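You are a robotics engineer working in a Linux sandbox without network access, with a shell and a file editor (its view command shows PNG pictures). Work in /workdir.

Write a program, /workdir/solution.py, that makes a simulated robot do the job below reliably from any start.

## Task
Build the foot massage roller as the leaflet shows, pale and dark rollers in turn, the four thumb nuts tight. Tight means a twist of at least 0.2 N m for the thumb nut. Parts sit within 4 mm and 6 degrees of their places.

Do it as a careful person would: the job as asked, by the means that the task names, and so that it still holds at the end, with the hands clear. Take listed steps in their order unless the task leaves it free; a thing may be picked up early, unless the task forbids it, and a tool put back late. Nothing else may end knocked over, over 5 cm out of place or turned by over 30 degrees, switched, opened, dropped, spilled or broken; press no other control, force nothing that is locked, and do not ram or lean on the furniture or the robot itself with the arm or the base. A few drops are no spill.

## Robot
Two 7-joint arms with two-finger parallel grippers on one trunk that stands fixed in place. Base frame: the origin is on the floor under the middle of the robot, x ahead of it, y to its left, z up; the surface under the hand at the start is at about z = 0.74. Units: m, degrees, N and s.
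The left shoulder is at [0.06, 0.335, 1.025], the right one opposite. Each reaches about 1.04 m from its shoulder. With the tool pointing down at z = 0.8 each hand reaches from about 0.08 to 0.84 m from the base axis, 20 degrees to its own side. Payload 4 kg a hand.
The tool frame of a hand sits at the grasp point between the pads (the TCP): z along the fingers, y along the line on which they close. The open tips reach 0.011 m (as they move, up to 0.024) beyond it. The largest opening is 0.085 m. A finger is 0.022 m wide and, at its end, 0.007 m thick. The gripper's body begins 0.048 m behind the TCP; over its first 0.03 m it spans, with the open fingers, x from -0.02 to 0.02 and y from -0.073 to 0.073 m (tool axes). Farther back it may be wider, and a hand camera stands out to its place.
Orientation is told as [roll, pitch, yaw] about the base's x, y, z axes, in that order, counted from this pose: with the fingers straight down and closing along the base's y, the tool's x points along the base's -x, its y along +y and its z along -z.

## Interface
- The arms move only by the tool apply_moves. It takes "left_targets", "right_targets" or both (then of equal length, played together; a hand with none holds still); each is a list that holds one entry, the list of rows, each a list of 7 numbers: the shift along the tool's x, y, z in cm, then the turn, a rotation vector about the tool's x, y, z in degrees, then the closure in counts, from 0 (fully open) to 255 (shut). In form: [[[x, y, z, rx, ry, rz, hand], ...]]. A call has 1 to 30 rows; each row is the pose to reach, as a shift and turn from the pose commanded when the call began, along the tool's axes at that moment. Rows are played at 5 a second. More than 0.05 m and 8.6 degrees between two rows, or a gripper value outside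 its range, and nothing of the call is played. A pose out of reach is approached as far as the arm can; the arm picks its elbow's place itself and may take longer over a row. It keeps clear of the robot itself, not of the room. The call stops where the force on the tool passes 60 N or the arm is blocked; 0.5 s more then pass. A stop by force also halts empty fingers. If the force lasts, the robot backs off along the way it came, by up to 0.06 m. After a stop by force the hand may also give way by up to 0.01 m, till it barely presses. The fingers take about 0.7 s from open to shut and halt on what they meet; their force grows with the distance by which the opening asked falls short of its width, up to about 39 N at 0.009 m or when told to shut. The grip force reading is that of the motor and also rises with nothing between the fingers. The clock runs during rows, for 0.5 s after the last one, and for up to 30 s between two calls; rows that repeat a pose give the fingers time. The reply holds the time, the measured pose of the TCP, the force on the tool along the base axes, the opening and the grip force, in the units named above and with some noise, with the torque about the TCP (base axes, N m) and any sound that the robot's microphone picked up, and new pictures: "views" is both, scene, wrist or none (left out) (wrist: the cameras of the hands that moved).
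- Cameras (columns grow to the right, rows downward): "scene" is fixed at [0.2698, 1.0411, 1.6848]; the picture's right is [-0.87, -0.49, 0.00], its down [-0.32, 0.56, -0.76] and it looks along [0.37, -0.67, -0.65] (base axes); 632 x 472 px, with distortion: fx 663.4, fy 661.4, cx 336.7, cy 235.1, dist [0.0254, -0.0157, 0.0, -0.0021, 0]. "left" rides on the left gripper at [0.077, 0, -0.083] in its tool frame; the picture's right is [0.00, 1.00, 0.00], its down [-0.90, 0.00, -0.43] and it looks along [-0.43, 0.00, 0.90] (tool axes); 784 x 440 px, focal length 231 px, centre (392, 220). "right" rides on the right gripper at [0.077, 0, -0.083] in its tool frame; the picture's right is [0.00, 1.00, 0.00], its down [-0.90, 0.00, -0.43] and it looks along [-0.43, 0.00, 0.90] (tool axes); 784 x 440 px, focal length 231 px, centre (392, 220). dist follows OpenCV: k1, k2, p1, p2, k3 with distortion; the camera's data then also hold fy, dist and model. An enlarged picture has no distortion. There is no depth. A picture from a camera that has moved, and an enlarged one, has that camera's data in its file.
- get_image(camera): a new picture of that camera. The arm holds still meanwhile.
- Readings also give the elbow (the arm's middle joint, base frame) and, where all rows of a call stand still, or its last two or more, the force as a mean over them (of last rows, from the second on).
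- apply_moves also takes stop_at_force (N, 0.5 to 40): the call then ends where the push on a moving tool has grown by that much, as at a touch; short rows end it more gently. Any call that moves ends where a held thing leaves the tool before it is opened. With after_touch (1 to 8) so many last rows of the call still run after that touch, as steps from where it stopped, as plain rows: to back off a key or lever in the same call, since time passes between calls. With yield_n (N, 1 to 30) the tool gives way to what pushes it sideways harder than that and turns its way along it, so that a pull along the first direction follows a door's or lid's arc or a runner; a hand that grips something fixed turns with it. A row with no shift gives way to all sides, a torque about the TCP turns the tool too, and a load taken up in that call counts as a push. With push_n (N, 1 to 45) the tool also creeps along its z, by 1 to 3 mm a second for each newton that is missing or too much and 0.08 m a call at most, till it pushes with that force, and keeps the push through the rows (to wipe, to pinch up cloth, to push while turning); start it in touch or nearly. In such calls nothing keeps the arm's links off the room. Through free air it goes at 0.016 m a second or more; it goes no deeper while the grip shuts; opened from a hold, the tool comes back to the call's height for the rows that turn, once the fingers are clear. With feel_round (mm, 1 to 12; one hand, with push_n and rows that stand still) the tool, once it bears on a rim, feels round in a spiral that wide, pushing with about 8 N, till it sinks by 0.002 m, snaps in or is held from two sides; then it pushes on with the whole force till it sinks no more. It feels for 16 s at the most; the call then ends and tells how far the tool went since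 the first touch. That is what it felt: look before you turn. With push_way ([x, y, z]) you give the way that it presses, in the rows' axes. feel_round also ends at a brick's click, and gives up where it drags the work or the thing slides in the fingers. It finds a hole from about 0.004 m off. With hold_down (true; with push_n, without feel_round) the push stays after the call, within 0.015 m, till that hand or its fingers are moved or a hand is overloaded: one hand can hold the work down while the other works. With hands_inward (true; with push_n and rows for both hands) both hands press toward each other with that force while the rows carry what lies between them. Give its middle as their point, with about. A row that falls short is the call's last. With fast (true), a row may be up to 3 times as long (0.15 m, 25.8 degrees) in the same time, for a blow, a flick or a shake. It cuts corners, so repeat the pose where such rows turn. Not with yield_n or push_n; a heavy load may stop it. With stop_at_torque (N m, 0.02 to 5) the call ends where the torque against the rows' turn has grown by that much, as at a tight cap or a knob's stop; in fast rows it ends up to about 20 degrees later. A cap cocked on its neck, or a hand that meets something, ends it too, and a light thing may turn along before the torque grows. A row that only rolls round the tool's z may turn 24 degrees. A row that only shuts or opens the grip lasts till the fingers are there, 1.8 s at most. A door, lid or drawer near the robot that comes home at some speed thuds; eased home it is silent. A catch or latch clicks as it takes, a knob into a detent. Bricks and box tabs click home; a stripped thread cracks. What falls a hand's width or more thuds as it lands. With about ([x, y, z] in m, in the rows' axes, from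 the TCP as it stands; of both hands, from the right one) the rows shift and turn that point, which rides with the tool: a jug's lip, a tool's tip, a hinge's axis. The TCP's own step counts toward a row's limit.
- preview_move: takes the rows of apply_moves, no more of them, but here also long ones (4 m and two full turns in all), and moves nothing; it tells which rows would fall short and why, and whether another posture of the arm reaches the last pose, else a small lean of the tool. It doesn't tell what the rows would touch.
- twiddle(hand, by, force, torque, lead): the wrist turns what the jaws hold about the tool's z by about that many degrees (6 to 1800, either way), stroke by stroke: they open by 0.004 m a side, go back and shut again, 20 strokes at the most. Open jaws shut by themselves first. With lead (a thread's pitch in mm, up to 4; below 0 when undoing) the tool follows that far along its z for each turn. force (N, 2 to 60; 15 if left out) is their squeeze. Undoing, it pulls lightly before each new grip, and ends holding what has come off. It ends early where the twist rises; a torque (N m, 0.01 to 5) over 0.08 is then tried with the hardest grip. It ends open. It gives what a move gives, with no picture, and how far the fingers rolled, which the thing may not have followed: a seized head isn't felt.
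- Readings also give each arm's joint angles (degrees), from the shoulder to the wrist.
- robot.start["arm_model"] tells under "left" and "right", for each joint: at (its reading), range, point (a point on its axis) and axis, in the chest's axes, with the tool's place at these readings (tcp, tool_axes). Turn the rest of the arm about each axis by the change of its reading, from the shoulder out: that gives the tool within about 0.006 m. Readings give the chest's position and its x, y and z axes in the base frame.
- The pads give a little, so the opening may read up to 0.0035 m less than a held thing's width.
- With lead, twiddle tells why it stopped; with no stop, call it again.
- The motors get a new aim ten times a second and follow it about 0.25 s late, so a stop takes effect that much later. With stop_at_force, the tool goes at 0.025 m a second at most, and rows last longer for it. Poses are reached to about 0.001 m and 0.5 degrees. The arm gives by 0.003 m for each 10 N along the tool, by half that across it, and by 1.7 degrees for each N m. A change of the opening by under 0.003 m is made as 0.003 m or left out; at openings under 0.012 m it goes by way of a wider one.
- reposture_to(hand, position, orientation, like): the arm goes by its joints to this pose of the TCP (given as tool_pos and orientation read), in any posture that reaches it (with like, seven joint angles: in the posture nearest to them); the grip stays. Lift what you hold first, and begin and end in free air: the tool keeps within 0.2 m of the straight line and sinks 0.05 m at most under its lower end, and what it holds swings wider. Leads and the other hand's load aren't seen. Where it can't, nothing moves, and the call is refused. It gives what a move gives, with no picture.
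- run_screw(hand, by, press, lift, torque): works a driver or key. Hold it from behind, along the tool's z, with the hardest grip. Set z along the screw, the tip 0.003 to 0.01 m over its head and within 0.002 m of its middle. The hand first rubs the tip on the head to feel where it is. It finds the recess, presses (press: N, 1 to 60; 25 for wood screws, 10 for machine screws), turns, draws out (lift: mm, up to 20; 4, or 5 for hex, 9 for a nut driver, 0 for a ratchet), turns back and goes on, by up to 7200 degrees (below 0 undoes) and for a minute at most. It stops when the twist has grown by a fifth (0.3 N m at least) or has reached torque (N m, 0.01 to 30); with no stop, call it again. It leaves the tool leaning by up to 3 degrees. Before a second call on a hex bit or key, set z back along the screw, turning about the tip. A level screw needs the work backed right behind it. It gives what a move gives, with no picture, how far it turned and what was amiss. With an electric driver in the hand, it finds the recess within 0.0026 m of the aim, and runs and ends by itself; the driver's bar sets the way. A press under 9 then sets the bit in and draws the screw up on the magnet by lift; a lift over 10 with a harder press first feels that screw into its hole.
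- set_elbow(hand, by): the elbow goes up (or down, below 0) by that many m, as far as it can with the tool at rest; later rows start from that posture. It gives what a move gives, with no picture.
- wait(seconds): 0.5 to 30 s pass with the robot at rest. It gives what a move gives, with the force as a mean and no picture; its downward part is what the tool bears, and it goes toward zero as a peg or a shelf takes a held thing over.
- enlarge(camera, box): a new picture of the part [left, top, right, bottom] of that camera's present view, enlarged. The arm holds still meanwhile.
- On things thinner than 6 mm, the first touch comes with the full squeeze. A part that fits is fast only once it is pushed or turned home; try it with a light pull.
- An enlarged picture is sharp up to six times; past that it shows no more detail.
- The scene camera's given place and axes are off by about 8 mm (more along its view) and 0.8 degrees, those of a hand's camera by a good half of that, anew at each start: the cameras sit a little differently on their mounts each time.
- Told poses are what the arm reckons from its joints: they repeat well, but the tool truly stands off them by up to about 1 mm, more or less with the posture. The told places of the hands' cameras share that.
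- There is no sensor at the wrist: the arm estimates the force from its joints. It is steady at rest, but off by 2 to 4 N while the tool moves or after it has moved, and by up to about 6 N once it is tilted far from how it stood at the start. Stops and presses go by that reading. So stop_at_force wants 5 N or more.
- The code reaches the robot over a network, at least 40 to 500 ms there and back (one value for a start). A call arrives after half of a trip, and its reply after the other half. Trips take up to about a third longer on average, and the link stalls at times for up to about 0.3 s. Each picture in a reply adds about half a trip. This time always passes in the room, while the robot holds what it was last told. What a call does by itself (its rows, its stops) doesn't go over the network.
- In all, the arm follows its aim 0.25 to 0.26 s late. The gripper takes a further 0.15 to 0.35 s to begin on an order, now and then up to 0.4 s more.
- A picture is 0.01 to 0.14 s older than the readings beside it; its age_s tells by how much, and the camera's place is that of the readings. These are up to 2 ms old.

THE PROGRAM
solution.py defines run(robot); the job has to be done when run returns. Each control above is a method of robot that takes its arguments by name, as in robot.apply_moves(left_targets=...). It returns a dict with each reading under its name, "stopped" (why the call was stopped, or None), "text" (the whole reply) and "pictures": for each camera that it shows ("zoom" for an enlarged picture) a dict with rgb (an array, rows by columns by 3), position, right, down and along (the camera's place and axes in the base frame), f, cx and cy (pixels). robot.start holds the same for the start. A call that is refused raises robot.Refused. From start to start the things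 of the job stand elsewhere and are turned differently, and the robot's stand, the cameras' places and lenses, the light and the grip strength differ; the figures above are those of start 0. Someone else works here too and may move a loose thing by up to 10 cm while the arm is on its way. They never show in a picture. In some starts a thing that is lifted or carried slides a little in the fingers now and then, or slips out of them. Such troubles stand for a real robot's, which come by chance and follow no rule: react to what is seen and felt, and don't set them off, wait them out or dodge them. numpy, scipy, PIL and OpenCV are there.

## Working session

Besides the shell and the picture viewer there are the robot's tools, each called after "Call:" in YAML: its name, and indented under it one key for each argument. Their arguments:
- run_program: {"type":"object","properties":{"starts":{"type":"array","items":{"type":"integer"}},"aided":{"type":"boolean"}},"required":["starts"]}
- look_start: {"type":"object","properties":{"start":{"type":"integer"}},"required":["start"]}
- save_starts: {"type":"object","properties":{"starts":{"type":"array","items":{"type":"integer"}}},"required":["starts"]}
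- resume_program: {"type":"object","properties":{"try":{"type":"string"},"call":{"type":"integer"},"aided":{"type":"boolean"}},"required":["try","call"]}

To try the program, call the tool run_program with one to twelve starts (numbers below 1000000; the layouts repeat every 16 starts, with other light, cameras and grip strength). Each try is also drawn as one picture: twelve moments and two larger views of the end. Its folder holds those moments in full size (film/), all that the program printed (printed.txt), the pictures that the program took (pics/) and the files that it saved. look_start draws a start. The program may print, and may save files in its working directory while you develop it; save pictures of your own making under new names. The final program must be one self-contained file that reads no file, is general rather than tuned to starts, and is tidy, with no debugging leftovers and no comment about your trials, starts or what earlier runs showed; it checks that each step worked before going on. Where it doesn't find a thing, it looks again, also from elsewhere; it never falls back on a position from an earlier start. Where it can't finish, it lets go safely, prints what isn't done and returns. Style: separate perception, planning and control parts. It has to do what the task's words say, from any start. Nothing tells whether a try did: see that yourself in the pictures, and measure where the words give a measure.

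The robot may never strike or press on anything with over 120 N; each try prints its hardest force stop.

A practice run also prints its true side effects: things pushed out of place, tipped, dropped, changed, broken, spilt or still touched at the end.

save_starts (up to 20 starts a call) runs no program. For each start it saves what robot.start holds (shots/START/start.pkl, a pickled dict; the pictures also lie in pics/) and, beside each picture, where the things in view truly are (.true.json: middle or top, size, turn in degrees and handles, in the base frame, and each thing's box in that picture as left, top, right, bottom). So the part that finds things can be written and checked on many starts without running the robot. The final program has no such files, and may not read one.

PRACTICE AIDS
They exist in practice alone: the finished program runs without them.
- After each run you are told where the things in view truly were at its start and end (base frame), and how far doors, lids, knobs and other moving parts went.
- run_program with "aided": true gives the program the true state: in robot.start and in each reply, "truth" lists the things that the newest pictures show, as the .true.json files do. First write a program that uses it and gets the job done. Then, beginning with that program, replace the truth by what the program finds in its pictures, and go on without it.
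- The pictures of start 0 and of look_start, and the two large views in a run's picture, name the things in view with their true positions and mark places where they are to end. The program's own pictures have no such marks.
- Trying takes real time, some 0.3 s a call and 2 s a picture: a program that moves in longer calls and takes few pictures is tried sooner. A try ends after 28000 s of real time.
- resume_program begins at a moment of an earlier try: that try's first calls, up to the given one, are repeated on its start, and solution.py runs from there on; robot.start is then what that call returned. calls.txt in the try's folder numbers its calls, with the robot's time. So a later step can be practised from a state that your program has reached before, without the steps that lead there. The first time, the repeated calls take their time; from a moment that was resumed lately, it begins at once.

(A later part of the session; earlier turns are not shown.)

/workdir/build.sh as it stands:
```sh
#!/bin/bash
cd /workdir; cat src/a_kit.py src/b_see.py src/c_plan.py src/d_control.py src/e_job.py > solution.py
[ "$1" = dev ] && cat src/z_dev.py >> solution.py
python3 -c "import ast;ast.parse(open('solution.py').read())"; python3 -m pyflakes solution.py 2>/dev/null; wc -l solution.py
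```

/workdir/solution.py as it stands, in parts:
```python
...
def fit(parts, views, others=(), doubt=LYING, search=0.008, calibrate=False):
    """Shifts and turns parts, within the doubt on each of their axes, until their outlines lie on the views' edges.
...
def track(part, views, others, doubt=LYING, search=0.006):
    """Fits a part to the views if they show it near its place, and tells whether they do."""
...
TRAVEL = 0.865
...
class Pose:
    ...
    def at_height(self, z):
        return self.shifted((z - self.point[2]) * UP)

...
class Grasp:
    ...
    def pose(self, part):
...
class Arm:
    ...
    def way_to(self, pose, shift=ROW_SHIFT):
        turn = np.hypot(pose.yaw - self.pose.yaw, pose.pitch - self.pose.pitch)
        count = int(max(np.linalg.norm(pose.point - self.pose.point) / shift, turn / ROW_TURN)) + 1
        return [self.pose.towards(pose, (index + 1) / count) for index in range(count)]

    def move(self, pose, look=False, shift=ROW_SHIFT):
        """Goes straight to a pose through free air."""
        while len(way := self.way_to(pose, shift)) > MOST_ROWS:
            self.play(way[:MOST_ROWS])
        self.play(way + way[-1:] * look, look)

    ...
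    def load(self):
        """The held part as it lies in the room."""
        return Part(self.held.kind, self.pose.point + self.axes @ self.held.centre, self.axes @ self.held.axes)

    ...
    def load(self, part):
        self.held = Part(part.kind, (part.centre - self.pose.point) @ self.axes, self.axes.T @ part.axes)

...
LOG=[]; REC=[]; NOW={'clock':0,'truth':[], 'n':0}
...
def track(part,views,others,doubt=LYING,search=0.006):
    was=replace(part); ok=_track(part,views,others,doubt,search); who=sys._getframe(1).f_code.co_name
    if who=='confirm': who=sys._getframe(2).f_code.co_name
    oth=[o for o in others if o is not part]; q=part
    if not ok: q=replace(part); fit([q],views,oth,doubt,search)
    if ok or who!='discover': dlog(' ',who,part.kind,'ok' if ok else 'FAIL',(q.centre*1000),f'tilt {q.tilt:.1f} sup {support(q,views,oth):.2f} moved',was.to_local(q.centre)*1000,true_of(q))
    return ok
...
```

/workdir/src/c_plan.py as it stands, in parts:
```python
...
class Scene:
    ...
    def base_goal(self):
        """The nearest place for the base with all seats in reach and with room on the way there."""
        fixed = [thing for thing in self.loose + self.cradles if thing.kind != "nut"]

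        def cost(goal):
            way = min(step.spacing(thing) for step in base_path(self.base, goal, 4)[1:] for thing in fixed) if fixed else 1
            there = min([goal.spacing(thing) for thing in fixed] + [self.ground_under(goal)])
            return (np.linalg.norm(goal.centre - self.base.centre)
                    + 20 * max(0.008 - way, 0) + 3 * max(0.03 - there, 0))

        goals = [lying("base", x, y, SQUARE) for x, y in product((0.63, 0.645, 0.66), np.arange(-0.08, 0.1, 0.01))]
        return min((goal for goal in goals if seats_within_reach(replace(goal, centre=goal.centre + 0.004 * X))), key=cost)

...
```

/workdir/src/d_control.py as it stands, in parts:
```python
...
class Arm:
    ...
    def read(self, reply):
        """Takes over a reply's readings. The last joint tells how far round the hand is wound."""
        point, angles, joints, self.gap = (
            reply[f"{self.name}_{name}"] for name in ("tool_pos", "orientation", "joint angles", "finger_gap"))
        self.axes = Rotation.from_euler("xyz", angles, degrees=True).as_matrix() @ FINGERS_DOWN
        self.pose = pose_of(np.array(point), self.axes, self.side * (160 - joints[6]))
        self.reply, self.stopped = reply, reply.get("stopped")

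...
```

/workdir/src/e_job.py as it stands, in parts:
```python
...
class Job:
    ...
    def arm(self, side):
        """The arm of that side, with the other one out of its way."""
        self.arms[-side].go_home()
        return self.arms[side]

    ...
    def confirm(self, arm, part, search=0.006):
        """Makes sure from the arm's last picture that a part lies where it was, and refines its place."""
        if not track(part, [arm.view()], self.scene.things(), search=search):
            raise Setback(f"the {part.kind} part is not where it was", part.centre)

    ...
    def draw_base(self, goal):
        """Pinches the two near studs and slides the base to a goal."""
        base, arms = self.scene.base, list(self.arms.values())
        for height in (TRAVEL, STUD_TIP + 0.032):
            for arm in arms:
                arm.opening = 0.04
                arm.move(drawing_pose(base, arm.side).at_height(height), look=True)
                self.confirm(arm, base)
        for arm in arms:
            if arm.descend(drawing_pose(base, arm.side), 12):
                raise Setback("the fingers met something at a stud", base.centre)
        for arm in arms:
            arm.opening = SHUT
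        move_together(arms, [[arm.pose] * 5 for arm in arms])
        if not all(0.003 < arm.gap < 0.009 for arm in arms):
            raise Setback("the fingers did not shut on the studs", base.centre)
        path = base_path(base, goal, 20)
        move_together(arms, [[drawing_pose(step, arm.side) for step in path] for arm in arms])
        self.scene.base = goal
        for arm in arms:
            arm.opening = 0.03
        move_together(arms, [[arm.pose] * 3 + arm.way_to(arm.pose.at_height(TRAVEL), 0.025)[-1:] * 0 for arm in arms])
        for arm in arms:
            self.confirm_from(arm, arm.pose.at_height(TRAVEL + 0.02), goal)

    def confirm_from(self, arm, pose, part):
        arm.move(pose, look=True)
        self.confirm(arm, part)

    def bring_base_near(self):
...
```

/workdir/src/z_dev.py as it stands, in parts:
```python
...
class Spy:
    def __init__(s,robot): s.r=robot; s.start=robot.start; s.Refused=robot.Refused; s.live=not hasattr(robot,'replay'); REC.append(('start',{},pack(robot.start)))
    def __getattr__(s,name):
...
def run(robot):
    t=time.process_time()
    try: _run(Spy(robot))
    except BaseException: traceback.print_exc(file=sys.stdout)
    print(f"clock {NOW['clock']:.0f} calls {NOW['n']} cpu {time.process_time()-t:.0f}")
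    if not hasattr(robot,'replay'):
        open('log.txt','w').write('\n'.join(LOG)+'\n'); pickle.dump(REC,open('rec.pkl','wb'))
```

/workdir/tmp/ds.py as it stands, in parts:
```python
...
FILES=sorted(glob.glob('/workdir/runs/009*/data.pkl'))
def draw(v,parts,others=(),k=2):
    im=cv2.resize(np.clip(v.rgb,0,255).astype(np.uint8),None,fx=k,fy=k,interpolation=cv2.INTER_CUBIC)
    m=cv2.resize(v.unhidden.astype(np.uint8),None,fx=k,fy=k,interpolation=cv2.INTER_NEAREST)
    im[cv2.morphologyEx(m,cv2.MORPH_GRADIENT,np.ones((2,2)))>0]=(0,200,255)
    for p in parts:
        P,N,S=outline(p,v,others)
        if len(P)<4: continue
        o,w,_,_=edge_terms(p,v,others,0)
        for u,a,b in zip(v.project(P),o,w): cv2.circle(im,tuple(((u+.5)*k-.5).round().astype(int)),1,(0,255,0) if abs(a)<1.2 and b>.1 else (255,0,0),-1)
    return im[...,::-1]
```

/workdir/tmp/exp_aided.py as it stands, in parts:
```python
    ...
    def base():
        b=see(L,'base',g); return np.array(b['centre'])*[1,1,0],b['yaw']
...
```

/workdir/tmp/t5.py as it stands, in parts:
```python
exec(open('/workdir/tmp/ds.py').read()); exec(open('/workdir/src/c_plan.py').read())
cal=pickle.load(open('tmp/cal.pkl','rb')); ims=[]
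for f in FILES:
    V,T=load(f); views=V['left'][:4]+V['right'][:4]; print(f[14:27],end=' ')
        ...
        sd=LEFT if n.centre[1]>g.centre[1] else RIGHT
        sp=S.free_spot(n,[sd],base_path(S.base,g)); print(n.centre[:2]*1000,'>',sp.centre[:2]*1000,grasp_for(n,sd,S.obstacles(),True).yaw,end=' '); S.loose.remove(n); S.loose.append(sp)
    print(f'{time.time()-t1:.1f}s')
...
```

View /workdir/tmp/o.png

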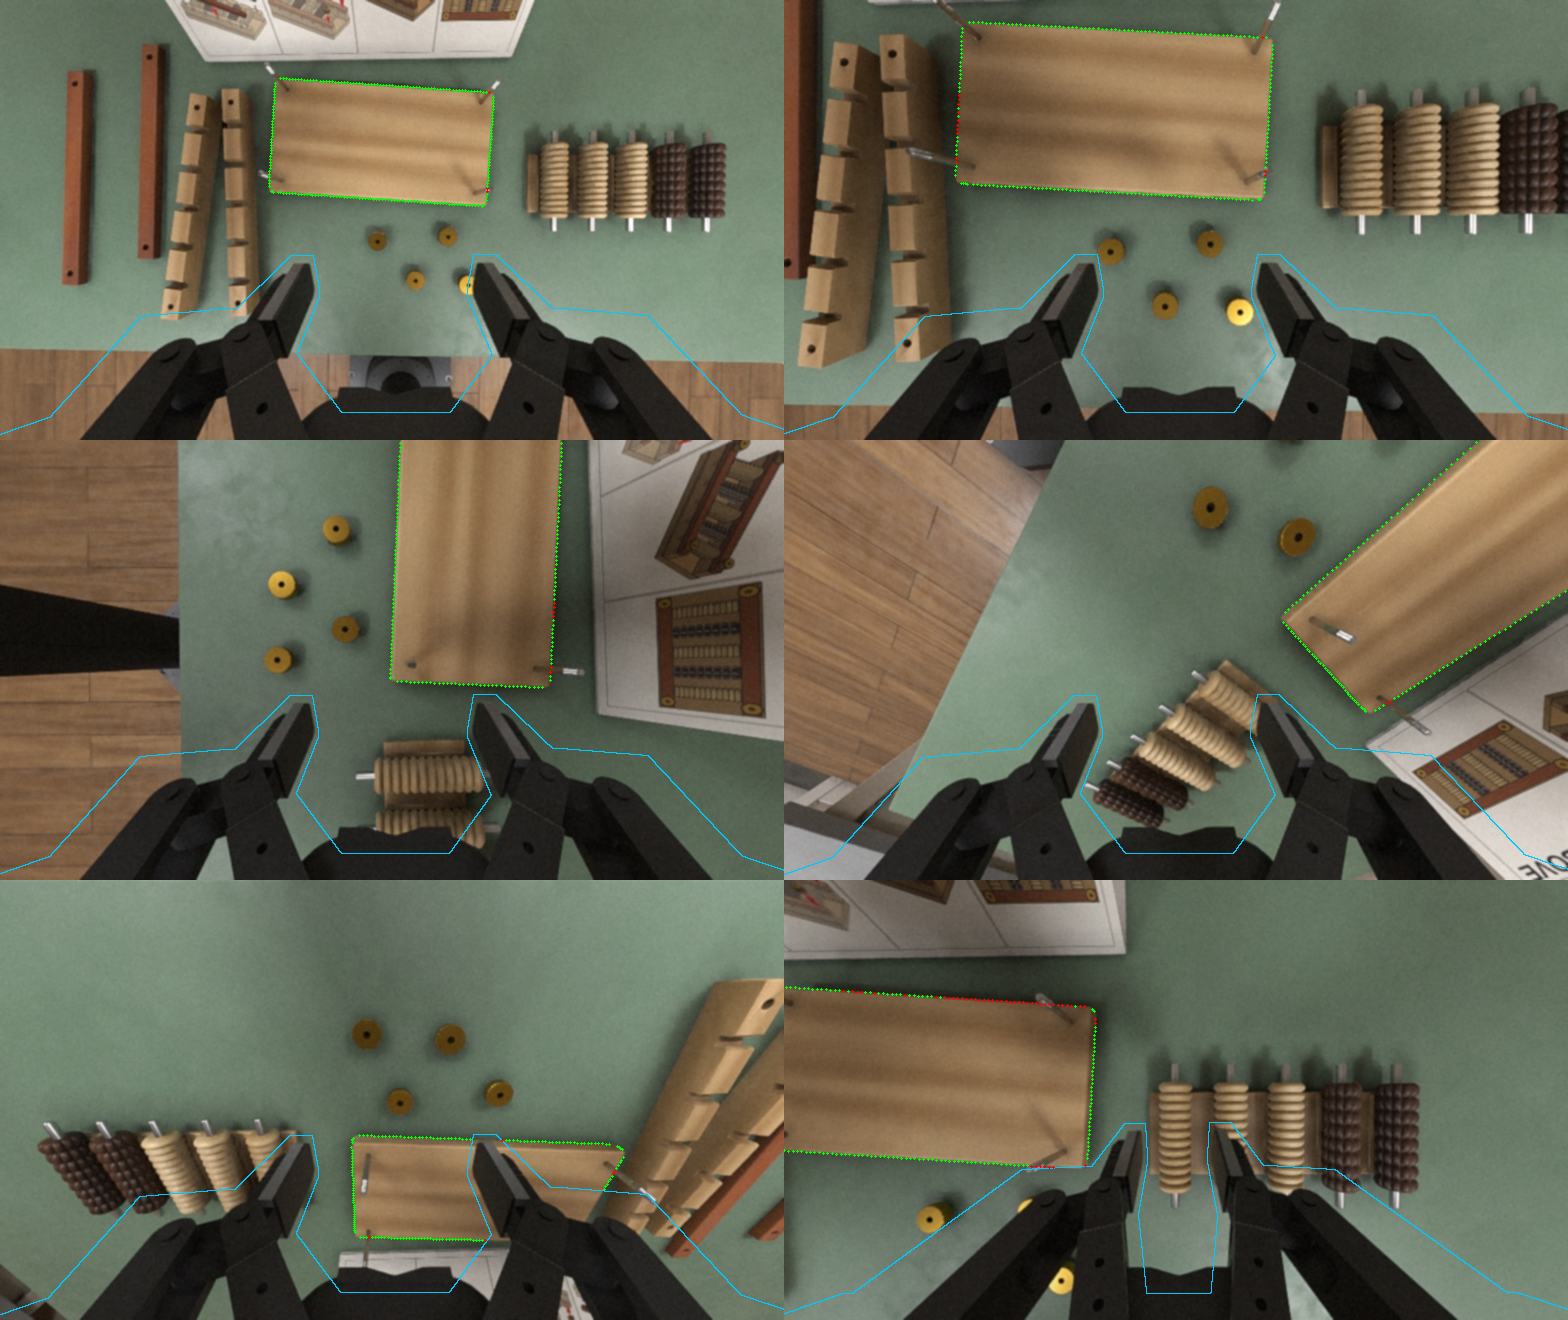

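```bash
cd /workdir && python3 - <<'E'
s=open('/workdir/src/c_plan.py').read()
s=s.replace("return (np.linalg.norm(goal.centre - self.base.centre)\n","return (np.linalg.norm(goal.centre - self.base.centre) - 2 * goal.centre[0]\n")
s=s.replace("product((0.63, 0.645, 0.66), np","product((0.64, 0.65, 0.66), np")
open('/workdir/src/c_plan.py','w').write(s)
E
sed -i "s/grasp_for(n,sd,S.obstacles(),True).yaw/[getattr(grasp_for(n,x,S.obstacles(),y),'pitch',None) for y in (True,False) for x in (sd,-sd)]/; s/^for f in FILES:/for f in FILES[3:]:/; s/cv2.imwrite.*/cv2.imwrite('tmp\/o.png',np.hstack(ims[:2]))/" tmp/t5.py; python3 tmp/t5.py
```

```text
009_start107/ [] 5 zerr 3.1002647119526827e-06 goal [640.  70.] 21s 0.3s [578.32 164.04] > [560. 250.] [0.0, None, 0.0, 25.0] [580.45   3.06] > [ 580. -110.] [0.0, 0.0, 0.0, 0.0] [608.47  88.84] > [ 540. -150.] [0.0, 0.0, 0.0, 0.0] [662.86  47.72] > [ 630. -120.] [None, 0.0, 25.0, 0.0] 2.1s
009_start109/ [] 5 zerr 2.8992889989920556e-06 goal [660.  30.] 16s 0.2s [607.88  81.94] > [550.  50.] [0.0, 0.0, 0.0, 0.0] [609.85  31.01] > [550.   0.] [0.0, 0.0, 0.0, 0.0] [616.6  -67.03] > [550. -70.] [0.0, 0.0, 0.0, 0.0] 1.4s
009_start110/ [] 5 zerr 6.263674298900845e-06 goal [660.  30.] 19s 0.3s [582.53 147.82] > [550. 150.] [0.0, None, 0.0, 25.0] [583.08  88.12] > [550.  90.] [0.0, 0.0, 0.0, 0.0] [591.86  40.9 ] > [550.  40.] [0.0, 0.0, 0.0, 0.0] [610.73 -72.28] > [550. -70.] [0.0, 0.0, 0.0, 0.0] 2.1s
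009_start111/ [] 5 zerr 1.6479327364926633e-06 goal [650.  50.] 20s 0.3s [603.26   4.73] > [540.   0.] [0.0, 0.0, 0.0, 0.0] [610.11 199.43] > [570. 230.] [0.0, None, 0.0, 25.0] [646.38 -66.32] > [ 690. -140.] [0.0, None, 0.0, 25.0] [670.85  80.34] > [540.  80.] [0.0, None, 0.0, 25.0] 1.9s
009_start96/d [] 5 zerr 4.425704423605126e-06 goal [650.  50.] 21s 0.3s [593.63 151.11] > [540. 150.] [0.0, None, 0.0, 25.0] [604.38  10.23] > [540.  10.] [0.0, 0.0, 0.0, 0.0] [631.75  66.98] > [540. -40.] [0.0, 0.0, 0.0, 0.0] 1.7s
009_start97/d [] 5 zerr 2.711488277684637e-06 goal [640.  70.] 21s 0.3s [586.55 -40.11] > [ 570. -110.] [0.0, 0.0, 0.0, 0.0] [591.93  63.62] > [ 720. -120.] [0.0, 0.0, 0.0, 0.0] [605.08 197.71] > [550. 250.] [0.0, None, 0.0, 25.0] [610.96 125.89] > [550. 300.] [0.0, None, 0.0, 25.0] 2.0s
009_start98/d [] 5 zerr 5.341997518670816e-06 goal [650.  50.] 21s 0.3s [612.54 -54.36] > [540. -50.] [0.0, 0.0, 0.0, 0.0] [617.13  17.68] > [540.  20.] [0.0, 0.0, 0.0, 0.0] [668.73  69.59] > [540.  70.] [0.0, None, 0.0, 25.0] [676.73 -24.89] > [ 670. -130.] [0.0, None, 0.0, 25.0] 2.0s
```

```bash
cd /workdir && python3 - <<'E'
s=open('/workdir/src/e_job.py').read()
s=s.replace("[[arm.pose] * 3 + arm.way_to(arm.pose.at_height(TRAVEL), 0.025)[-1:] * 0 for arm in arms]","[[arm.pose] * 3 for arm in arms]")
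s=s.replace('''            self.confirm_from(arm, arm.pose.at_height(TRAVEL + 0.02), goal)

    def confirm_from(self, arm, pose, part):
        arm.move(pose, look=True)
        self.confirm(arm, part)
''','''            arm.move(arm.pose.at_height(TRAVEL + 0.02), look=True)
        self.confirm(arms[-1], goal)
''')
open('/workdir/src/e_job.py','w').write(s)
E
./build.sh dev
cat > replay.py <<'E'
"""python3 replay.py runs/NNN [stop_call] : replays recorded replies through solution.py"""
import sys,pickle,cv2,numpy as np
class Done(BaseException): pass
def unpack(r):
    r=dict(r); r['pictures']={k:{**p,'rgb':cv2.imdecode(p['rgb'],1)} for k,p in r['pictures'].items()}; return r
class Fake:
    replay=True
    class Refused(Exception): pass
    def __init__(s,d,stop=10**9): s.R=pickle.load(open(d+'/rec.pkl','rb')); s.start=unpack(s.R[0][2]); s.i=0; s.stop=stop
    def __getattr__(s,n):
        def f(**k):
            s.i+=1
            if s.i>=len(s.R) or s.i>s.stop or s.R[s.i][0]!=n: raise Done(s.i)
            if isinstance(s.R[s.i][2],str): raise s.Refused(s.R[s.i][2])
            return unpack(s.R[s.i][2])
        return f
E
```

```text
1433 solution.py
```

Call:
run_program:
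  starts: [112,114,117,123]
  aided: true

```text
start 112: the program ran to its end; ended at 274 s after 111 calls; force stops 0; side effects: none; picture: runs/010_start112/film.png
truly, at the start (base frame, m): roller base middle [0.767, 0.057, 0.775], turned -82.0 degrees; notched bar middle [0.674, 0.272, 0.755], turned -2.0 degrees; top rail middle [0.735, 0.388, 0.746], turned 1.0 degrees; notched bar middle [0.678, 0.334, 0.755], turned -1.0 degrees; top rail middle [0.72, 0.476, 0.746], turned -10.0 degrees; ribbed roller middle [0.714, -0.171, 0.762], turned -68.0 degrees; studded roller middle [0.771, -0.31, 0.762], turned -68.0 degrees; ribbed roller middle [0.733, -0.217, 0.762], turned -68.0 degrees; studded roller middle [0.789, -0.356, 0.762], turned -68.0 degrees; ribbed roller middle [0.752, -0.263, 0.762], turned -68.0 degrees; thumb nut middle [0.594, 0.151, 0.747], turned -168.0 degrees; thumb nut middle [0.632, 0.067, 0.747], turned 177.0 degrees; thumb nut middle [0.604, 0.01, 0.747], turned -162.0 degrees; thumb nut middle [0.545, 0.076, 0.747], turned -159.0 degrees
truly, at the end (base frame, m): roller base middle [0.651, 0.05, 0.775], turned -90.0 degrees; notched bar middle [0.674, 0.272, 0.755], turned -2.0 degrees; top rail middle [0.735, 0.388, 0.746], turned 1.0 degrees; notched bar middle [0.678, 0.334, 0.755], turned -1.0 degrees; top rail middle [0.72, 0.476, 0.746], turned -10.0 degrees; ribbed roller middle [0.714, -0.171, 0.762], turned -68.0 degrees; studded roller middle [0.771, -0.31, 0.762], turned -68.0 degrees; ribbed roller middle [0.733, -0.217, 0.762], turned -68.0 degrees; studded roller middle [0.789, -0.356, 0.762], turned -68.0 degrees; ribbed roller middle [0.752, -0.263, 0.762], turned -68.0 degrees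; thumb nut middle [0.542, 0.15, 0.747], turned -166.0 degrees; thumb nut middle [0.542, -0.041, 0.747], turned 177.0 degrees; thumb nut middle [0.542, 0.009, 0.747], turned -162.0 degrees; thumb nut middle [0.545, 0.076, 0.747], turned -159.0 degrees; roller rest middle [0.752, -0.263, 0.746], turned -68.0 degrees
far bar: the base is not where it was
far bar: the base is not where it was
far bar: the base is not where it was
far bar: the base is not where it was
far bar: the base is not where it was
far bar: the base is not where it was
far bar: the base is not where it was
Not done: far bar, near bar, pale roller in notch 1, pale roller in notch 3, pale roller in notch 5, dark roller in notch 2, dark roller in notch 4, far rail, near rail, far left nut, near left nut, far right nut, near right nut.
clock 274 calls 111 cpu 26

start 114: the program ran to its end; ended at 302 s after 127 calls; force stops 0; side effects: none; picture: runs/010_start114/film.png
truly, at the start (base frame, m): roller base middle [0.801, 0.067, 0.775], turned -93.0 degrees; notched bar middle [0.716, 0.252, 0.755], turned 3.0 degrees; top rail middle [0.783, 0.382, 0.746], turned -1.0 degrees; notched bar middle [0.709, 0.316, 0.755], turned -7.0 degrees; top rail middle [0.745, 0.483, 0.746], turned -1.0 degrees; ribbed roller middle [0.752, -0.16, 0.762], turned -89.0 degrees; studded roller middle [0.755, -0.31, 0.762], turned -89.0 degrees; ribbed roller middle [0.753, -0.21, 0.762], turned -89.0 degrees; studded roller middle [0.755, -0.36, 0.762], turned -89.0 degrees; ribbed roller middle [0.754, -0.26, 0.762], turned -89.0 degrees; thumb nut middle [0.668, 0.07, 0.747], turned -172.0 degrees; thumb nut middle [0.676, -0.025, 0.747], turned 175.0 degrees; thumb nut middle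 [0.616, 0.017, 0.747], turned 154.0 degrees; thumb nut middle [0.612, -0.054, 0.747], turned -148.0 degrees
truly, at the end (base frame, m): roller base middle [0.651, 0.05, 0.775], turned -90.0 degrees; notched bar middle [0.716, 0.252, 0.755], turned 3.0 degrees; top rail middle [0.783, 0.382, 0.746], turned -1.0 degrees; notched bar middle [0.709, 0.316, 0.755], turned -7.0 degrees; top rail middle [0.745, 0.483, 0.746], turned -1.0 degrees; ribbed roller middle [0.752, -0.16, 0.762], turned -89.0 degrees; studded roller middle [0.755, -0.31, 0.762], turned -89.0 degrees; ribbed roller middle [0.753, -0.21, 0.762], turned -89.0 degrees; studded roller middle [0.755, -0.36, 0.762], turned -89.0 degrees; ribbed roller middle [0.754, -0.26, 0.762], turned -89.0 degrees; thumb nut middle [0.54, 0.069, 0.747], turned -171.0 degrees; thumb nut middle [0.67, -0.131, 0.747], turned -171.0 degrees; thumb nut middle [0.54, 0.02, 0.747], turned 154.0 degrees; thumb nut middle [0.54, -0.05, 0.747], turned -147.0 degrees; roller rest middle [0.754, -0.26, 0.746], turned -89.0 degrees
far bar: the base is not where it was
far bar: the base is not where it was
far bar: the base is not where it was
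far bar: the base is not where it was
far bar: the base is not where it was
far bar: the base is not where it was
far bar: the base is not where it was
Not done: far bar, near bar, pale roller in notch 1, pale roller in notch 3, pale roller in notch 5, dark roller in notch 2, dark roller in notch 4, far rail, near rail, far left nut, near left nut, far right nut, near right nut.
clock 302 calls 127 cpu 26

start 117: the program ran to its end; ended at 302 s after 124 calls; force stops 0; side effects: none; picture: runs/010_start117/film.png
truly, at the start (base frame, m): roller base middle [0.795, 0.071, 0.775], turned -102.0 degrees; notched bar middle [0.75, 0.263, 0.755], turned 1.0 degrees; top rail middle [0.77, 0.366, 0.746], turned 2.0 degrees; notched bar middle [0.703, 0.305, 0.755], turned 0.0 degrees; top rail middle [0.736, 0.453, 0.746], turned 11.0 degrees; ribbed roller middle [0.708, -0.159, 0.762], turned -75.0 degrees; studded roller middle [0.746, -0.304, 0.762], turned -75.0 degrees; ribbed roller middle [0.721, -0.208, 0.762], turned -75.0 degrees; studded roller middle [0.759, -0.353, 0.762], turned -75.0 degrees; ribbed roller middle [0.733, -0.256, 0.762], turned -75.0 degrees; thumb nut middle [0.626, 0.203, 0.747], turned 156.0 degrees; thumb nut middle [0.643, 0.134, 0.747], turned -163.0 degrees; thumb nut middle [0.608, 0.019, 0.747], turned -163.0 degrees; thumb nut middle [0.563, 0.077, 0.747], turned 164.0 degrees
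truly, at the end (base frame, m): roller base middle [0.652, 0.05, 0.775], turned -90.0 degrees; notched bar middle [0.818, 0.274, 0.755], turned 0.0 degrees; top rail middle [0.77, 0.366, 0.746], turned 2.0 degrees; notched bar middle [0.703, 0.305, 0.755], turned 0.0 degrees; top rail middle [0.736, 0.453, 0.746], turned 11.0 degrees; studded roller middle [0.746, -0.304, 0.762], turned -75.0 degrees; ribbed roller middle [0.721, -0.208, 0.762], turned -75.0 degrees; studded roller middle [0.759, -0.353, 0.762], turned -75.0 degrees; ribbed roller middle [0.733, -0.256, 0.762], turned -75.0 degrees; thumb nut middle [0.571, 0.23, 0.747], turned 157.0 degrees; thumb nut middle [0.541, 0.13, 0.747], turned -164.0 degrees; thumb nut middle [0.541, 0.02, 0.747], turned -164.0 degrees; roller rest middle [0.733, -0.256, 0.746], turned -75.0 degrees
far bar: the base is not where it was
far bar: the base is not where it was
far bar: the base is not where it was
far bar: the base is not where it was
far bar: the base is not where it was
far bar: the base is not where it was
far bar: the bar part is not where it was
Not done: far bar, near bar, pale roller in notch 1, pale roller in notch 3, pale roller in notch 5, dark roller in notch 2, dark roller in notch 4, far rail, near rail, far left nut, near left nut, far right nut, near right nut.
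clock 302 calls 124 cpu 27

start 123: the program ran to its end; ended at 624 s after 213 calls; force stops 0; side effects: none; picture: runs/010_start123/film.png
truly, at the start (base frame, m): roller base middle [0.78, 0.067, 0.775], turned -84.0 degrees; notched bar middle [0.741, 0.266, 0.755], turned 2.0 degrees; top rail middle [0.742, 0.38, 0.746], turned -2.0 degrees; notched bar middle [0.697, 0.315, 0.755], turned 0.0 degrees; top rail middle [0.805, 0.443, 0.746], turned -7.0 degrees; ribbed roller middle [0.714, -0.157, 0.762], turned -120.0 degrees; studded roller middle [0.64, -0.287, 0.762], turned -120.0 degrees; ribbed roller middle [0.69, -0.2, 0.762], turned -120.0 degrees; studded roller middle [0.616, -0.33, 0.762], turned -120.0 degrees; ribbed roller middle [0.665, -0.243, 0.762], turned -120.0 degrees; thumb nut middle [0.577, 0.164, 0.747], turned -158.0 degrees; thumb nut middle [0.607, 0.089, 0.747], turned -155.0 degrees; thumb nut middle [0.662, 0.048, 0.747], turned 176.0 degrees; thumb nut middle [0.579, 0.003, 0.747], turned 169.0 degrees; roller rest middle [0.665, -0.243, 0.746], turned -120.0 degrees
truly, at the end (base frame, m): roller base middle [0.64, 0.069, 0.775], turned -90.0 degrees; notched bar middle [0.7, 0.069, 0.773], turned -91.0 degrees; top rail middle [0.742, 0.38, 0.746], turned -2.0 degrees; notched bar middle [0.697, 0.315, 0.755], turned 0.0 degrees; top rail middle [0.805, 0.443, 0.746], turned -7.0 degrees; ribbed roller middle [0.718, -0.158, 0.762], turned -120.0 degrees; studded roller middle [0.64, -0.287, 0.762], turned -120.0 degrees; ribbed roller middle [0.69, -0.2, 0.762], turned -120.0 degrees; studded roller middle [0.616, -0.33, 0.762], turned -120.0 degrees; ribbed roller middle [0.665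, -0.243, 0.762], turned -120.0 degrees; thumb nut middle [0.562, 0.249, 0.747], turned -129.0 degrees; thumb nut middle [0.542, -0.151, 0.747], turned -155.0 degrees; thumb nut middle [0.63, -0.12, 0.747], turned -169.0 degrees; thumb nut middle [0.582, -0.112, 0.747], turned 169.0 degrees; roller rest middle [0.665, -0.243, 0.746], turned -120.0 degrees
far bar: the base is not where it was
far bar: the base is not where it was
far bar: the base is not where it was
far bar: the base is not where it was
far bar: the base is not to be found
far bar: the base is not where it was
far bar: the base is not to be found
Not done: far bar, near bar, pale roller in notch 1, pale roller in notch 3, pale roller in notch 5, dark roller in notch 2, dark roller in notch 4, far rail, near rail, far left nut, near left nut, far right nut, near right nut.
clock 624 calls 213 cpu 189
```

```bash
cd /workdir; sed -n '15,62p' runs/010_start112/log.txt | cut -c1-190; echo; grep -n -A32 "pick bar" runs/010_start123/log.txt | cut -c1-190 | head -40
```

```text
sed: can't read runs/010_start112/log.txt: No such file or directory
grep: runs/010_start123/log.txt: No such file or directory
```

```bash
cd /workdir && ls runs/010_start112; tail -5 runs/010_start112/printed.txt
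```

```text
calls.txt
film
film.png
pics
printed.txt
solution.py
far bar: the base is not where it was
far bar: the base is not where it was
far bar: the base is not where it was
Not done: far bar, near bar, pale roller in notch 1, pale roller in notch 3, pale roller in notch 5, dark roller in notch 2, dark roller in notch 4, far rail, near rail, far left nut, near left nut, far right nut, near right nut.
clock 274 calls 111 cpu 26
```

```bash
cd /workdir && sed -i "s/s.live=not hasattr(robot,'replay')/s.live=type(robot).__name__!='Fake'/; s/if not hasattr(robot,'replay'):/if type(robot).__name__!='Fake':/" src/z_dev.py && ./build.sh dev && echo "ATTEMPTS=1" >> solution.py
```

```text
1433 solution.py
```

Call:
run_program:
  starts: [112,123]
  aided: true

```text
start 112: the program ran to its end; ended at 137 s after 46 calls; force stops 0; side effects: none; picture: runs/011_start112/film.png
truly, at the start (base frame, m): roller base middle [0.767, 0.057, 0.775], turned -82.0 degrees; notched bar middle [0.674, 0.272, 0.755], turned -2.0 degrees; top rail middle [0.735, 0.388, 0.746], turned 1.0 degrees; notched bar middle [0.678, 0.334, 0.755], turned -1.0 degrees; top rail middle [0.72, 0.476, 0.746], turned -10.0 degrees; ribbed roller middle [0.714, -0.171, 0.762], turned -68.0 degrees; studded roller middle [0.771, -0.31, 0.762], turned -68.0 degrees; ribbed roller middle [0.733, -0.217, 0.762], turned -68.0 degrees; studded roller middle [0.789, -0.356, 0.762], turned -68.0 degrees; ribbed roller middle [0.752, -0.263, 0.762], turned -68.0 degrees; thumb nut middle [0.594, 0.151, 0.747], turned -168.0 degrees; thumb nut middle [0.632, 0.067, 0.747], turned 177.0 degrees; thumb nut middle [0.604, 0.01, 0.747], turned -162.0 degrees; thumb nut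 middle [0.545, 0.076, 0.747], turned -159.0 degrees
truly, at the end (base frame, m): roller base middle [0.767, 0.057, 0.775], turned -82.0 degrees; notched bar middle [0.674, 0.272, 0.755], turned -2.0 degrees; top rail middle [0.735, 0.388, 0.746], turned 1.0 degrees; notched bar middle [0.678, 0.334, 0.755], turned -1.0 degrees; top rail middle [0.72, 0.476, 0.746], turned -10.0 degrees; ribbed roller middle [0.714, -0.171, 0.762], turned -68.0 degrees; studded roller middle [0.771, -0.31, 0.762], turned -68.0 degrees; ribbed roller middle [0.733, -0.217, 0.762], turned -68.0 degrees; studded roller middle [0.789, -0.356, 0.762], turned -68.0 degrees; ribbed roller middle [0.752, -0.263, 0.762], turned -68.0 degrees; thumb nut middle [0.542, 0.15, 0.747], turned -166.0 degrees; thumb nut middle [0.632, 0.067, 0.747], turned 177.0 degrees; thumb nut middle [0.604, 0.011, 0.747], turned -165.0 degrees; thumb nut middle [0.545, 0.076, 0.747], turned -159.0 degrees; roller rest middle [0.752, -0.263, 0.746], turned -68.0 degrees
far bar: the nut part slipped out
Not done: far bar, near bar, pale roller in notch 1, pale roller in notch 3, pale roller in notch 5, dark roller in notch 2, dark roller in notch 4, far rail, near rail, far left nut, near left nut, far right nut, near right nut.
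clock 136 calls 46 cpu 30

start 123: the program ran to its end; ended at 243 s after 107 calls; force stops 0; side effects: none; picture: runs/011_start123/film.png
truly, at the start (base frame, m): roller base middle [0.78, 0.067, 0.775], turned -84.0 degrees; notched bar middle [0.741, 0.266, 0.755], turned 2.0 degrees; top rail middle [0.742, 0.38, 0.746], turned -2.0 degrees; notched bar middle [0.697, 0.315, 0.755], turned 0.0 degrees; top rail middle [0.805, 0.443, 0.746], turned -7.0 degrees; ribbed roller middle [0.714, -0.157, 0.762], turned -120.0 degrees; studded roller middle [0.64, -0.287, 0.762], turned -120.0 degrees; ribbed roller middle [0.69, -0.2, 0.762], turned -120.0 degrees; studded roller middle [0.616, -0.33, 0.762], turned -120.0 degrees; ribbed roller middle [0.665, -0.243, 0.762], turned -120.0 degrees; thumb nut middle [0.577, 0.164, 0.747], turned -158.0 degrees; thumb nut middle [0.607, 0.089, 0.747], turned -155.0 degrees; thumb nut middle [0.662, 0.048, 0.747], turned 176.0 degrees; thumb nut middle [0.579, 0.003, 0.747], turned 169.0 degrees; roller rest middle [0.665, -0.243, 0.746], turned -120.0 degrees
truly, at the end (base frame, m): roller base middle [0.639, 0.069, 0.775], turned -90.0 degrees; notched bar middle [0.698, 0.07, 0.773], turned -90.0 degrees; top rail middle [0.742, 0.38, 0.746], turned -2.0 degrees; notched bar middle [0.697, 0.315, 0.755], turned 0.0 degrees; top rail middle [0.805, 0.443, 0.746], turned -7.0 degrees; ribbed roller middle [0.717, -0.158, 0.762], turned -120.0 degrees; studded roller middle [0.64, -0.287, 0.762], turned -120.0 degrees; ribbed roller middle [0.69, -0.2, 0.762], turned -120.0 degrees; studded roller middle [0.616, -0.33, 0.762], turned -120.0 degrees; ribbed roller middle [0.665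, -0.243, 0.762], turned -120.0 degrees; thumb nut middle [0.562, 0.248, 0.747], turned -129.0 degrees; thumb nut middle [0.542, -0.152, 0.747], turned -155.0 degrees; thumb nut middle [0.629, -0.121, 0.747], turned -169.0 degrees; thumb nut middle [0.582, -0.112, 0.747], turned 168.0 degrees; roller rest middle [0.665, -0.243, 0.746], turned -120.0 degrees
far bar: the base is not where it was
Not done: far bar, near bar, pale roller in notch 1, pale roller in notch 3, pale roller in notch 5, dark roller in notch 2, dark roller in notch 4, far rail, near rail, far left nut, near left nut, far right nut, near right nut.
clock 243 calls 107 cpu 33
```

```bash
cd /workdir && sed -n '15,62p' runs/011_start112/log.txt | cut -c1-190; tail -7 runs/011_start123/log.txt | cut -c1-190
```

```text
#26 t79   discover pale ok [ 712.5 -170.6  762. ] tilt 0.0 sup 0.77 moved [-0.1 -0.3  0. ] err[-1.5  0.4  0. ] dyaw 0.0 truetilt 0
#26 t79   discover pale ok [ 750.3 -263.4  763.2] tilt 0.0 sup 0.91 moved [-0.6  1.   1.2] err[-1.7 -0.4  1.2] dyaw 0.2 truetilt 0
#26 t79   discover pale ok [ 750.4 -263.4  762. ] tilt 0.0 sup 0.84 moved [ 0.1 -0.1  0. ] err[-1.6 -0.4  0. ] dyaw 0.1 truetilt 0
#26 t79   discover dark ok [ 788.3 -356.3  763.2] tilt 1.0 sup 0.80 moved [-0.6 -2.1  1.2] err[-0.7 -0.3  1.2] dyaw -0.2 truetilt 0
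#26 t79   discover dark ok [ 788.7 -356.9  762. ] tilt 0.0 sup 0.77 moved [ 0.1 -0.7  0. ] err[-0.3 -0.9  0. ] dyaw 0.5 truetilt 0
#26 t79   discover dark ok [ 769.5 -309.7  762.9] tilt 1.1 sup 0.79 moved [-0.8  0.1  0.9] err[-1.5  0.3  0.9] dyaw 0.2 truetilt 0
#26 t79   discover dark ok [ 769.6 -309.8  762. ] tilt 0.0 sup 0.73 moved [ 0.1 -0.1  0. ] err[-1.4  0.2  0. ] dyaw 0.5 truetilt 0
#26 t79   discover nut ok [592.  150.4 744.9] tilt 0.0 sup 0.91 moved [-1.  -0.6 -2.1] err[-2.  -0.6 -2.1] dyaw 0.0 truetilt 0
#26 t79   discover nut ok [592.7 150.7 747. ] tilt 0.0 sup 1.00 moved [ 0.7  0.2 -0. ] err[-1.3 -0.3 -0. ] dyaw 0.0 truetilt 0
#26 t79   discover nut ok [630.4  67.5 745.9] tilt 0.4 sup 0.94 moved [-0.6  0.5 -1.1] err[-1.6  0.5 -1.1] dyaw 0.0 truetilt 0
#26 t79   discover nut ok [630.7  67.1 747. ] tilt 0.0 sup 0.94 moved [ 0.3 -0.4 -0. ] err[-1.3  0.1 -0. ] dyaw 0.0 truetilt 0
#26 t79   discover nut ok [603.   10.4 745.7] tilt 0.0 sup 1.00 moved [ 0.   1.4 -1.3] err[-1.   0.4 -1.3] dyaw 0.0 truetilt 0
#26 t79   discover nut ok [603.4  10.3 747. ] tilt 0.0 sup 0.96 moved [ 0.4 -0.1 -0. ] err[-0.6  0.3 -0. ] dyaw 0.0 truetilt 0
#26 t79   discover nut ok [543.6  75.4 747.4] tilt 0.4 sup 0.92 moved [-1.4  0.4  0.4] err[-1.4 -0.6  0.4] dyaw 0.0 truetilt 0
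#26 t79   discover nut ok [543.4  75.5 747. ] tilt 0.0 sup 0.92 moved [-0.2  0.   0. ] err[-1.6 -0.5  0. ] dyaw 0.0 truetilt 0
#26 t79 pick nut[592.7 150.7 747. ] -0 Grasp(side=1, yaw=np.float64(120.0), pitch=0.0, shift=0.0, spare=0.014)
#27 t107   pick nut ok [592.4 150.6 747. ] tilt 0.0 sup 1.00 moved [-0.3 -0.1  0. ] err[-1.6 -0.4  0. ] dyaw 0.0 truetilt 0
#28 t109   pick nut ok [592.4 151.4 747. ] tilt 0.0 sup 1.00 moved [ 0.1  0.8 -0. ] err[-1.6  0.4 -0. ] dyaw 0.0 truetilt 0
#29 t111     apply_m {'stop_at_force': 12} z 0.7668 F [0.3, 0.0, 0.5] gap 0.0396 
#29 t111   pick nut ok [592.1 151.4 747. ] tilt 0.0 sup 1.00 moved [-0.3  0.  -0. ] err[-1.9  0.4 -0. ] dyaw 0.0 truetilt 0
#29 t111    settle [-0.2 -0.2 -0.2] -0.00
#30 t112   pick nut ok [592. 151. 747.] tilt 0.0 sup 0.94 moved [ 0.4 -0.4 -0. ] err[-2.  1. -0.] dyaw 0.0 truetilt 0
#30 t112 put_down left nut[540. 150. 747.] 0
#32 t115   check_load nut ok [540.5 149.9 759. ] tilt 0.9 sup 0.94 moved [ 0.  -0.1  0.1] err[-1.5 -0.1 -0. ] dyaw 0.0 truetilt 0
#33 t117     apply_m {'stop_at_force': 7} z 0.7708 F [1.2, 0.8, -0.4] gap 0.0252 stopped in row 4 (left hand): the force on the tool changed 
#34 t118 pick nut[603.4  10.3 747. ] 0 Grasp(side=1, yaw=np.float64(120.0), pitch=0.0, shift=0.0, spare=0.014)
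#36 t121   pick nut ok [603.   10.6 747. ] tilt 0.0 sup 1.00 moved [-0.4  0.3  0. ] err[-1.   0.6 -0. ] dyaw 0.0 truetilt 0
#37 t123   pick nut ok [603.2  10.5 747. ] tilt 0.0 sup 1.00 moved [ 0.2 -0.1  0. ] err[-0.8  0.5 -0. ] dyaw 0.0 truetilt 0
#38 t125     apply_m {'stop_at_force': 12} z 0.7676 F [2.1, -1.3, 0.0] gap 0.0393 
#38 t125   pick nut ok [602.8  11.1 747. ] tilt 0.0 sup 1.00 moved [-0.4  0.6 -0. ] err[-1.2  1.1 -0. ] dyaw 0.0 truetilt 0
#40 t127    settle [ 0.1 -0.1 -0.1] -0.00
#41 t128   pick nut ok [602.5  10.6 747. ] tilt 0.0 sup 0.97 moved [ 0.3 -0.5 -0. ] err[-1.5  0.6 -0. ] dyaw 0.0 truetilt 0
#41 t128 put_down left nut[540.  10. 747.] 0
#43 t130     apply_m {} z 0.778 F [0.2, 0.5, -0.3] gap 0.0 stopped in row 1 (left hand): the held thing left the tool; 
#100 t225   check_load bar ok [697.5  70.  829.9] tilt 0.2 sup 0.84 moved [ 0.   0.1 -0. ] err[-0.5  1.  -3.1] dyaw 0.2 truetilt 2
#100 t225    settle [-0.1 -0.2 -0.1] 0.09
#101 t228     apply_m {'stop_at_force': 9} z 0.8199 F [0.2, -0.7, 1.9] gap 0.0221 stopped in row 10 (left hand): the force on the tool changed
#101 t228   check_load bar ok [697.5  69.6 797.8] tilt 1.3 sup 0.94 moved [-0.2  0.  -1. ] err[-0.5  0.6 -5.2] dyaw 0.1 truetilt 4
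#102 t234     apply_m {'push_n': 6} z 0.7932 F [1.8, -0.3, 1.1] gap 0.0221 
#102 t234   check_load bar ok [697.4  70.7 772.1] tilt 0.5 sup 0.84 moved [ 0.2 -0.3  1. ] err[-0.6  0.7 -3.9] dyaw 0.4 truetilt 1
#106 t240   inspect base FAIL [636.9  70.6 750. ] tilt 0.0 sup 0.55 moved [-0.6 -0.7  0. ] err[-2.1  1.6  0. ] dyaw 0.5 truetilt 0
```

```bash
cd /workdir && grep -A22 "fill far bar" runs/011_start123/log.txt | cut -c1-170 | head -17; cat > tmp/rp.py <<'E'
"""usage: rp.py run calls... : replays, drawing each track() made at those call numbers"""
import sys; sys.path.insert(0,'/workdir')
from replay import *
G={'__name__':'sol'}; exec(open('/workdir/'+sys.argv[1]+'/solution.py').read() if '--new' not in sys.argv else open('/workdir/solution.py').read(),G); globals().update(G)
src=open('/workdir/tmp/ds.py').read(); exec(src[src.index('def draw'):])
calls=[int(a) for a in sys.argv[2:] if a.isdigit()]; ims=[]; keep=[]; t0=G['track']
def tr(part,views,others,doubt=G['LYING'],search=.006):
    was=replace(part); ok=t0(part,views,others,doubt,search)
    if NOW['n'] in calls:
        q=replace(part); oth=[o for o in others if o is not part]
        if not ok: fit([q],views,oth,doubt,search)
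        keep.append((NOW['n'],was,q,views,oth,doubt,search,NOW['truth'])); print(LOG[-1])
        for v in views: ims.append(draw(v,[q],oth,1))
    return ok
G['track']=tr
G['run'](Fake(sys.argv[1],max(calls)))
if len(ims)%2: ims.append(ims[0]*0)
cv2.imwrite('/workdir/tmp/o.png',np.vstack([np.hstack(ims[i:i+2]) for i in range(0,len(ims),2)]))
def flat(x): return x
pickle.dump([(n,vars(a),vars(b),[{**vars(v),'camera':vars(v.camera)} for v in vs],[vars(o) for o in oth],d,s,T) for n,a,b,vs,oth,d,s,T in keep],open('/workdir/tmp/keep.pkl','wb'))
E
python3 tmp/rp.py runs/011_start123 98 101 106 2>&1 | grep '^#'
```

```text
#87 t198 fill far bar
#90 t206   inspect base ok [637.6  70.  750. ] tilt 0.0 sup 0.68 moved [ 0.1 -2.1  0. ] err[-1.4  1.   0. ] dyaw 0.2 truetilt 0
#90 t206 pick bar[738.8 267.5 755. ] 2 Grasp(side=1, yaw=np.float64(182.04191374448743), pitch=25.0, shift=0.0, spare=0.014)
#91 t210   pick bar ok [739.1 267.  755. ] tilt 0.0 sup 1.00 moved [ 0.3 -0.5  0. ] err[-1.9  1.   0. ] dyaw 0.0 truetilt 0
#92 t212   pick bar ok [739.1 267.  755. ] tilt 0.0 sup 1.00 moved [-0.  0.  0.] err[-1.9  1.   0. ] dyaw 0.1 truetilt 0
#93 t214     apply_m {'stop_at_force': 12} z 0.7718 F [-0.3, 0.5, 1.5] gap 0.0358 
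#93 t214   pick bar ok [739.3 266.8 755. ] tilt 0.0 sup 0.91 moved [ 0.2 -0.2  0. ] err[-1.7  0.8  0. ] dyaw 0.1 truetilt 0
#96 t217    settle [ 0.2  0.3 -0.1] 0.02
#97 t218   pick bar ok [738.4 266.8 755. ] tilt 0.0 sup 0.87 moved [-0.8  0.   0. ] err[-1.6  0.8  0. ] dyaw -0.0 truetilt 0
#99 t224   base_stays base ok [637.7  70.4 750. ] tilt 0.0 sup 0.97 moved [-0.5  0.  -0. ] err[-1.3  1.4  0. ] dyaw 0.2 truetilt 0
#99 t224   check_load bar ok [697.7  69.  840.8] tilt 1.4 sup 0.83 moved [ 0.8 -0.1 -3.6] err[-0.3  1.  -3.2] dyaw 0.2 truetilt 0
#100 t225   check_load bar ok [697.5  70.  829.9] tilt 0.2 sup 0.84 moved [ 0.   0.1 -0. ] err[-0.5  1.  -3.1] dyaw 0.2 truetilt 2
#100 t225    settle [-0.1 -0.2 -0.1] 0.09
#101 t228     apply_m {'stop_at_force': 9} z 0.8199 F [0.2, -0.7, 1.9] gap 0.0221 stopped in row 10 (left hand): the force on the tool changed
#101 t228   check_load bar ok [697.5  69.6 797.8] tilt 1.3 sup 0.94 moved [-0.2  0.  -1. ] err[-0.5  0.6 -5.2] dyaw 0.1 truetilt 4
#102 t234     apply_m {'push_n': 6} z 0.7932 F [1.8, -0.3, 1.1] gap 0.0221 
#102 t234   check_load bar ok [697.4  70.7 772.1] tilt 0.5 sup 0.84 moved [ 0.2 -0.3  1. ] err[-0.6  0.7 -3.9] dyaw 0.4 truetilt 1
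#101 t228   tr bar ok [697.5  69.6 797.8] tilt 1.3 sup 0.94 moved [-0.2  0.  -1. ] err[-0.5  0.6 -5.2] dyaw 0.1 truetilt 4
#106 t240   tr base FAIL [636.9  70.6 750. ] tilt 0.0 sup 0.55 moved [-0.6 -0.7  0. ] err[-2.1  1.6  0. ] dyaw 0.5 truetilt 0
```

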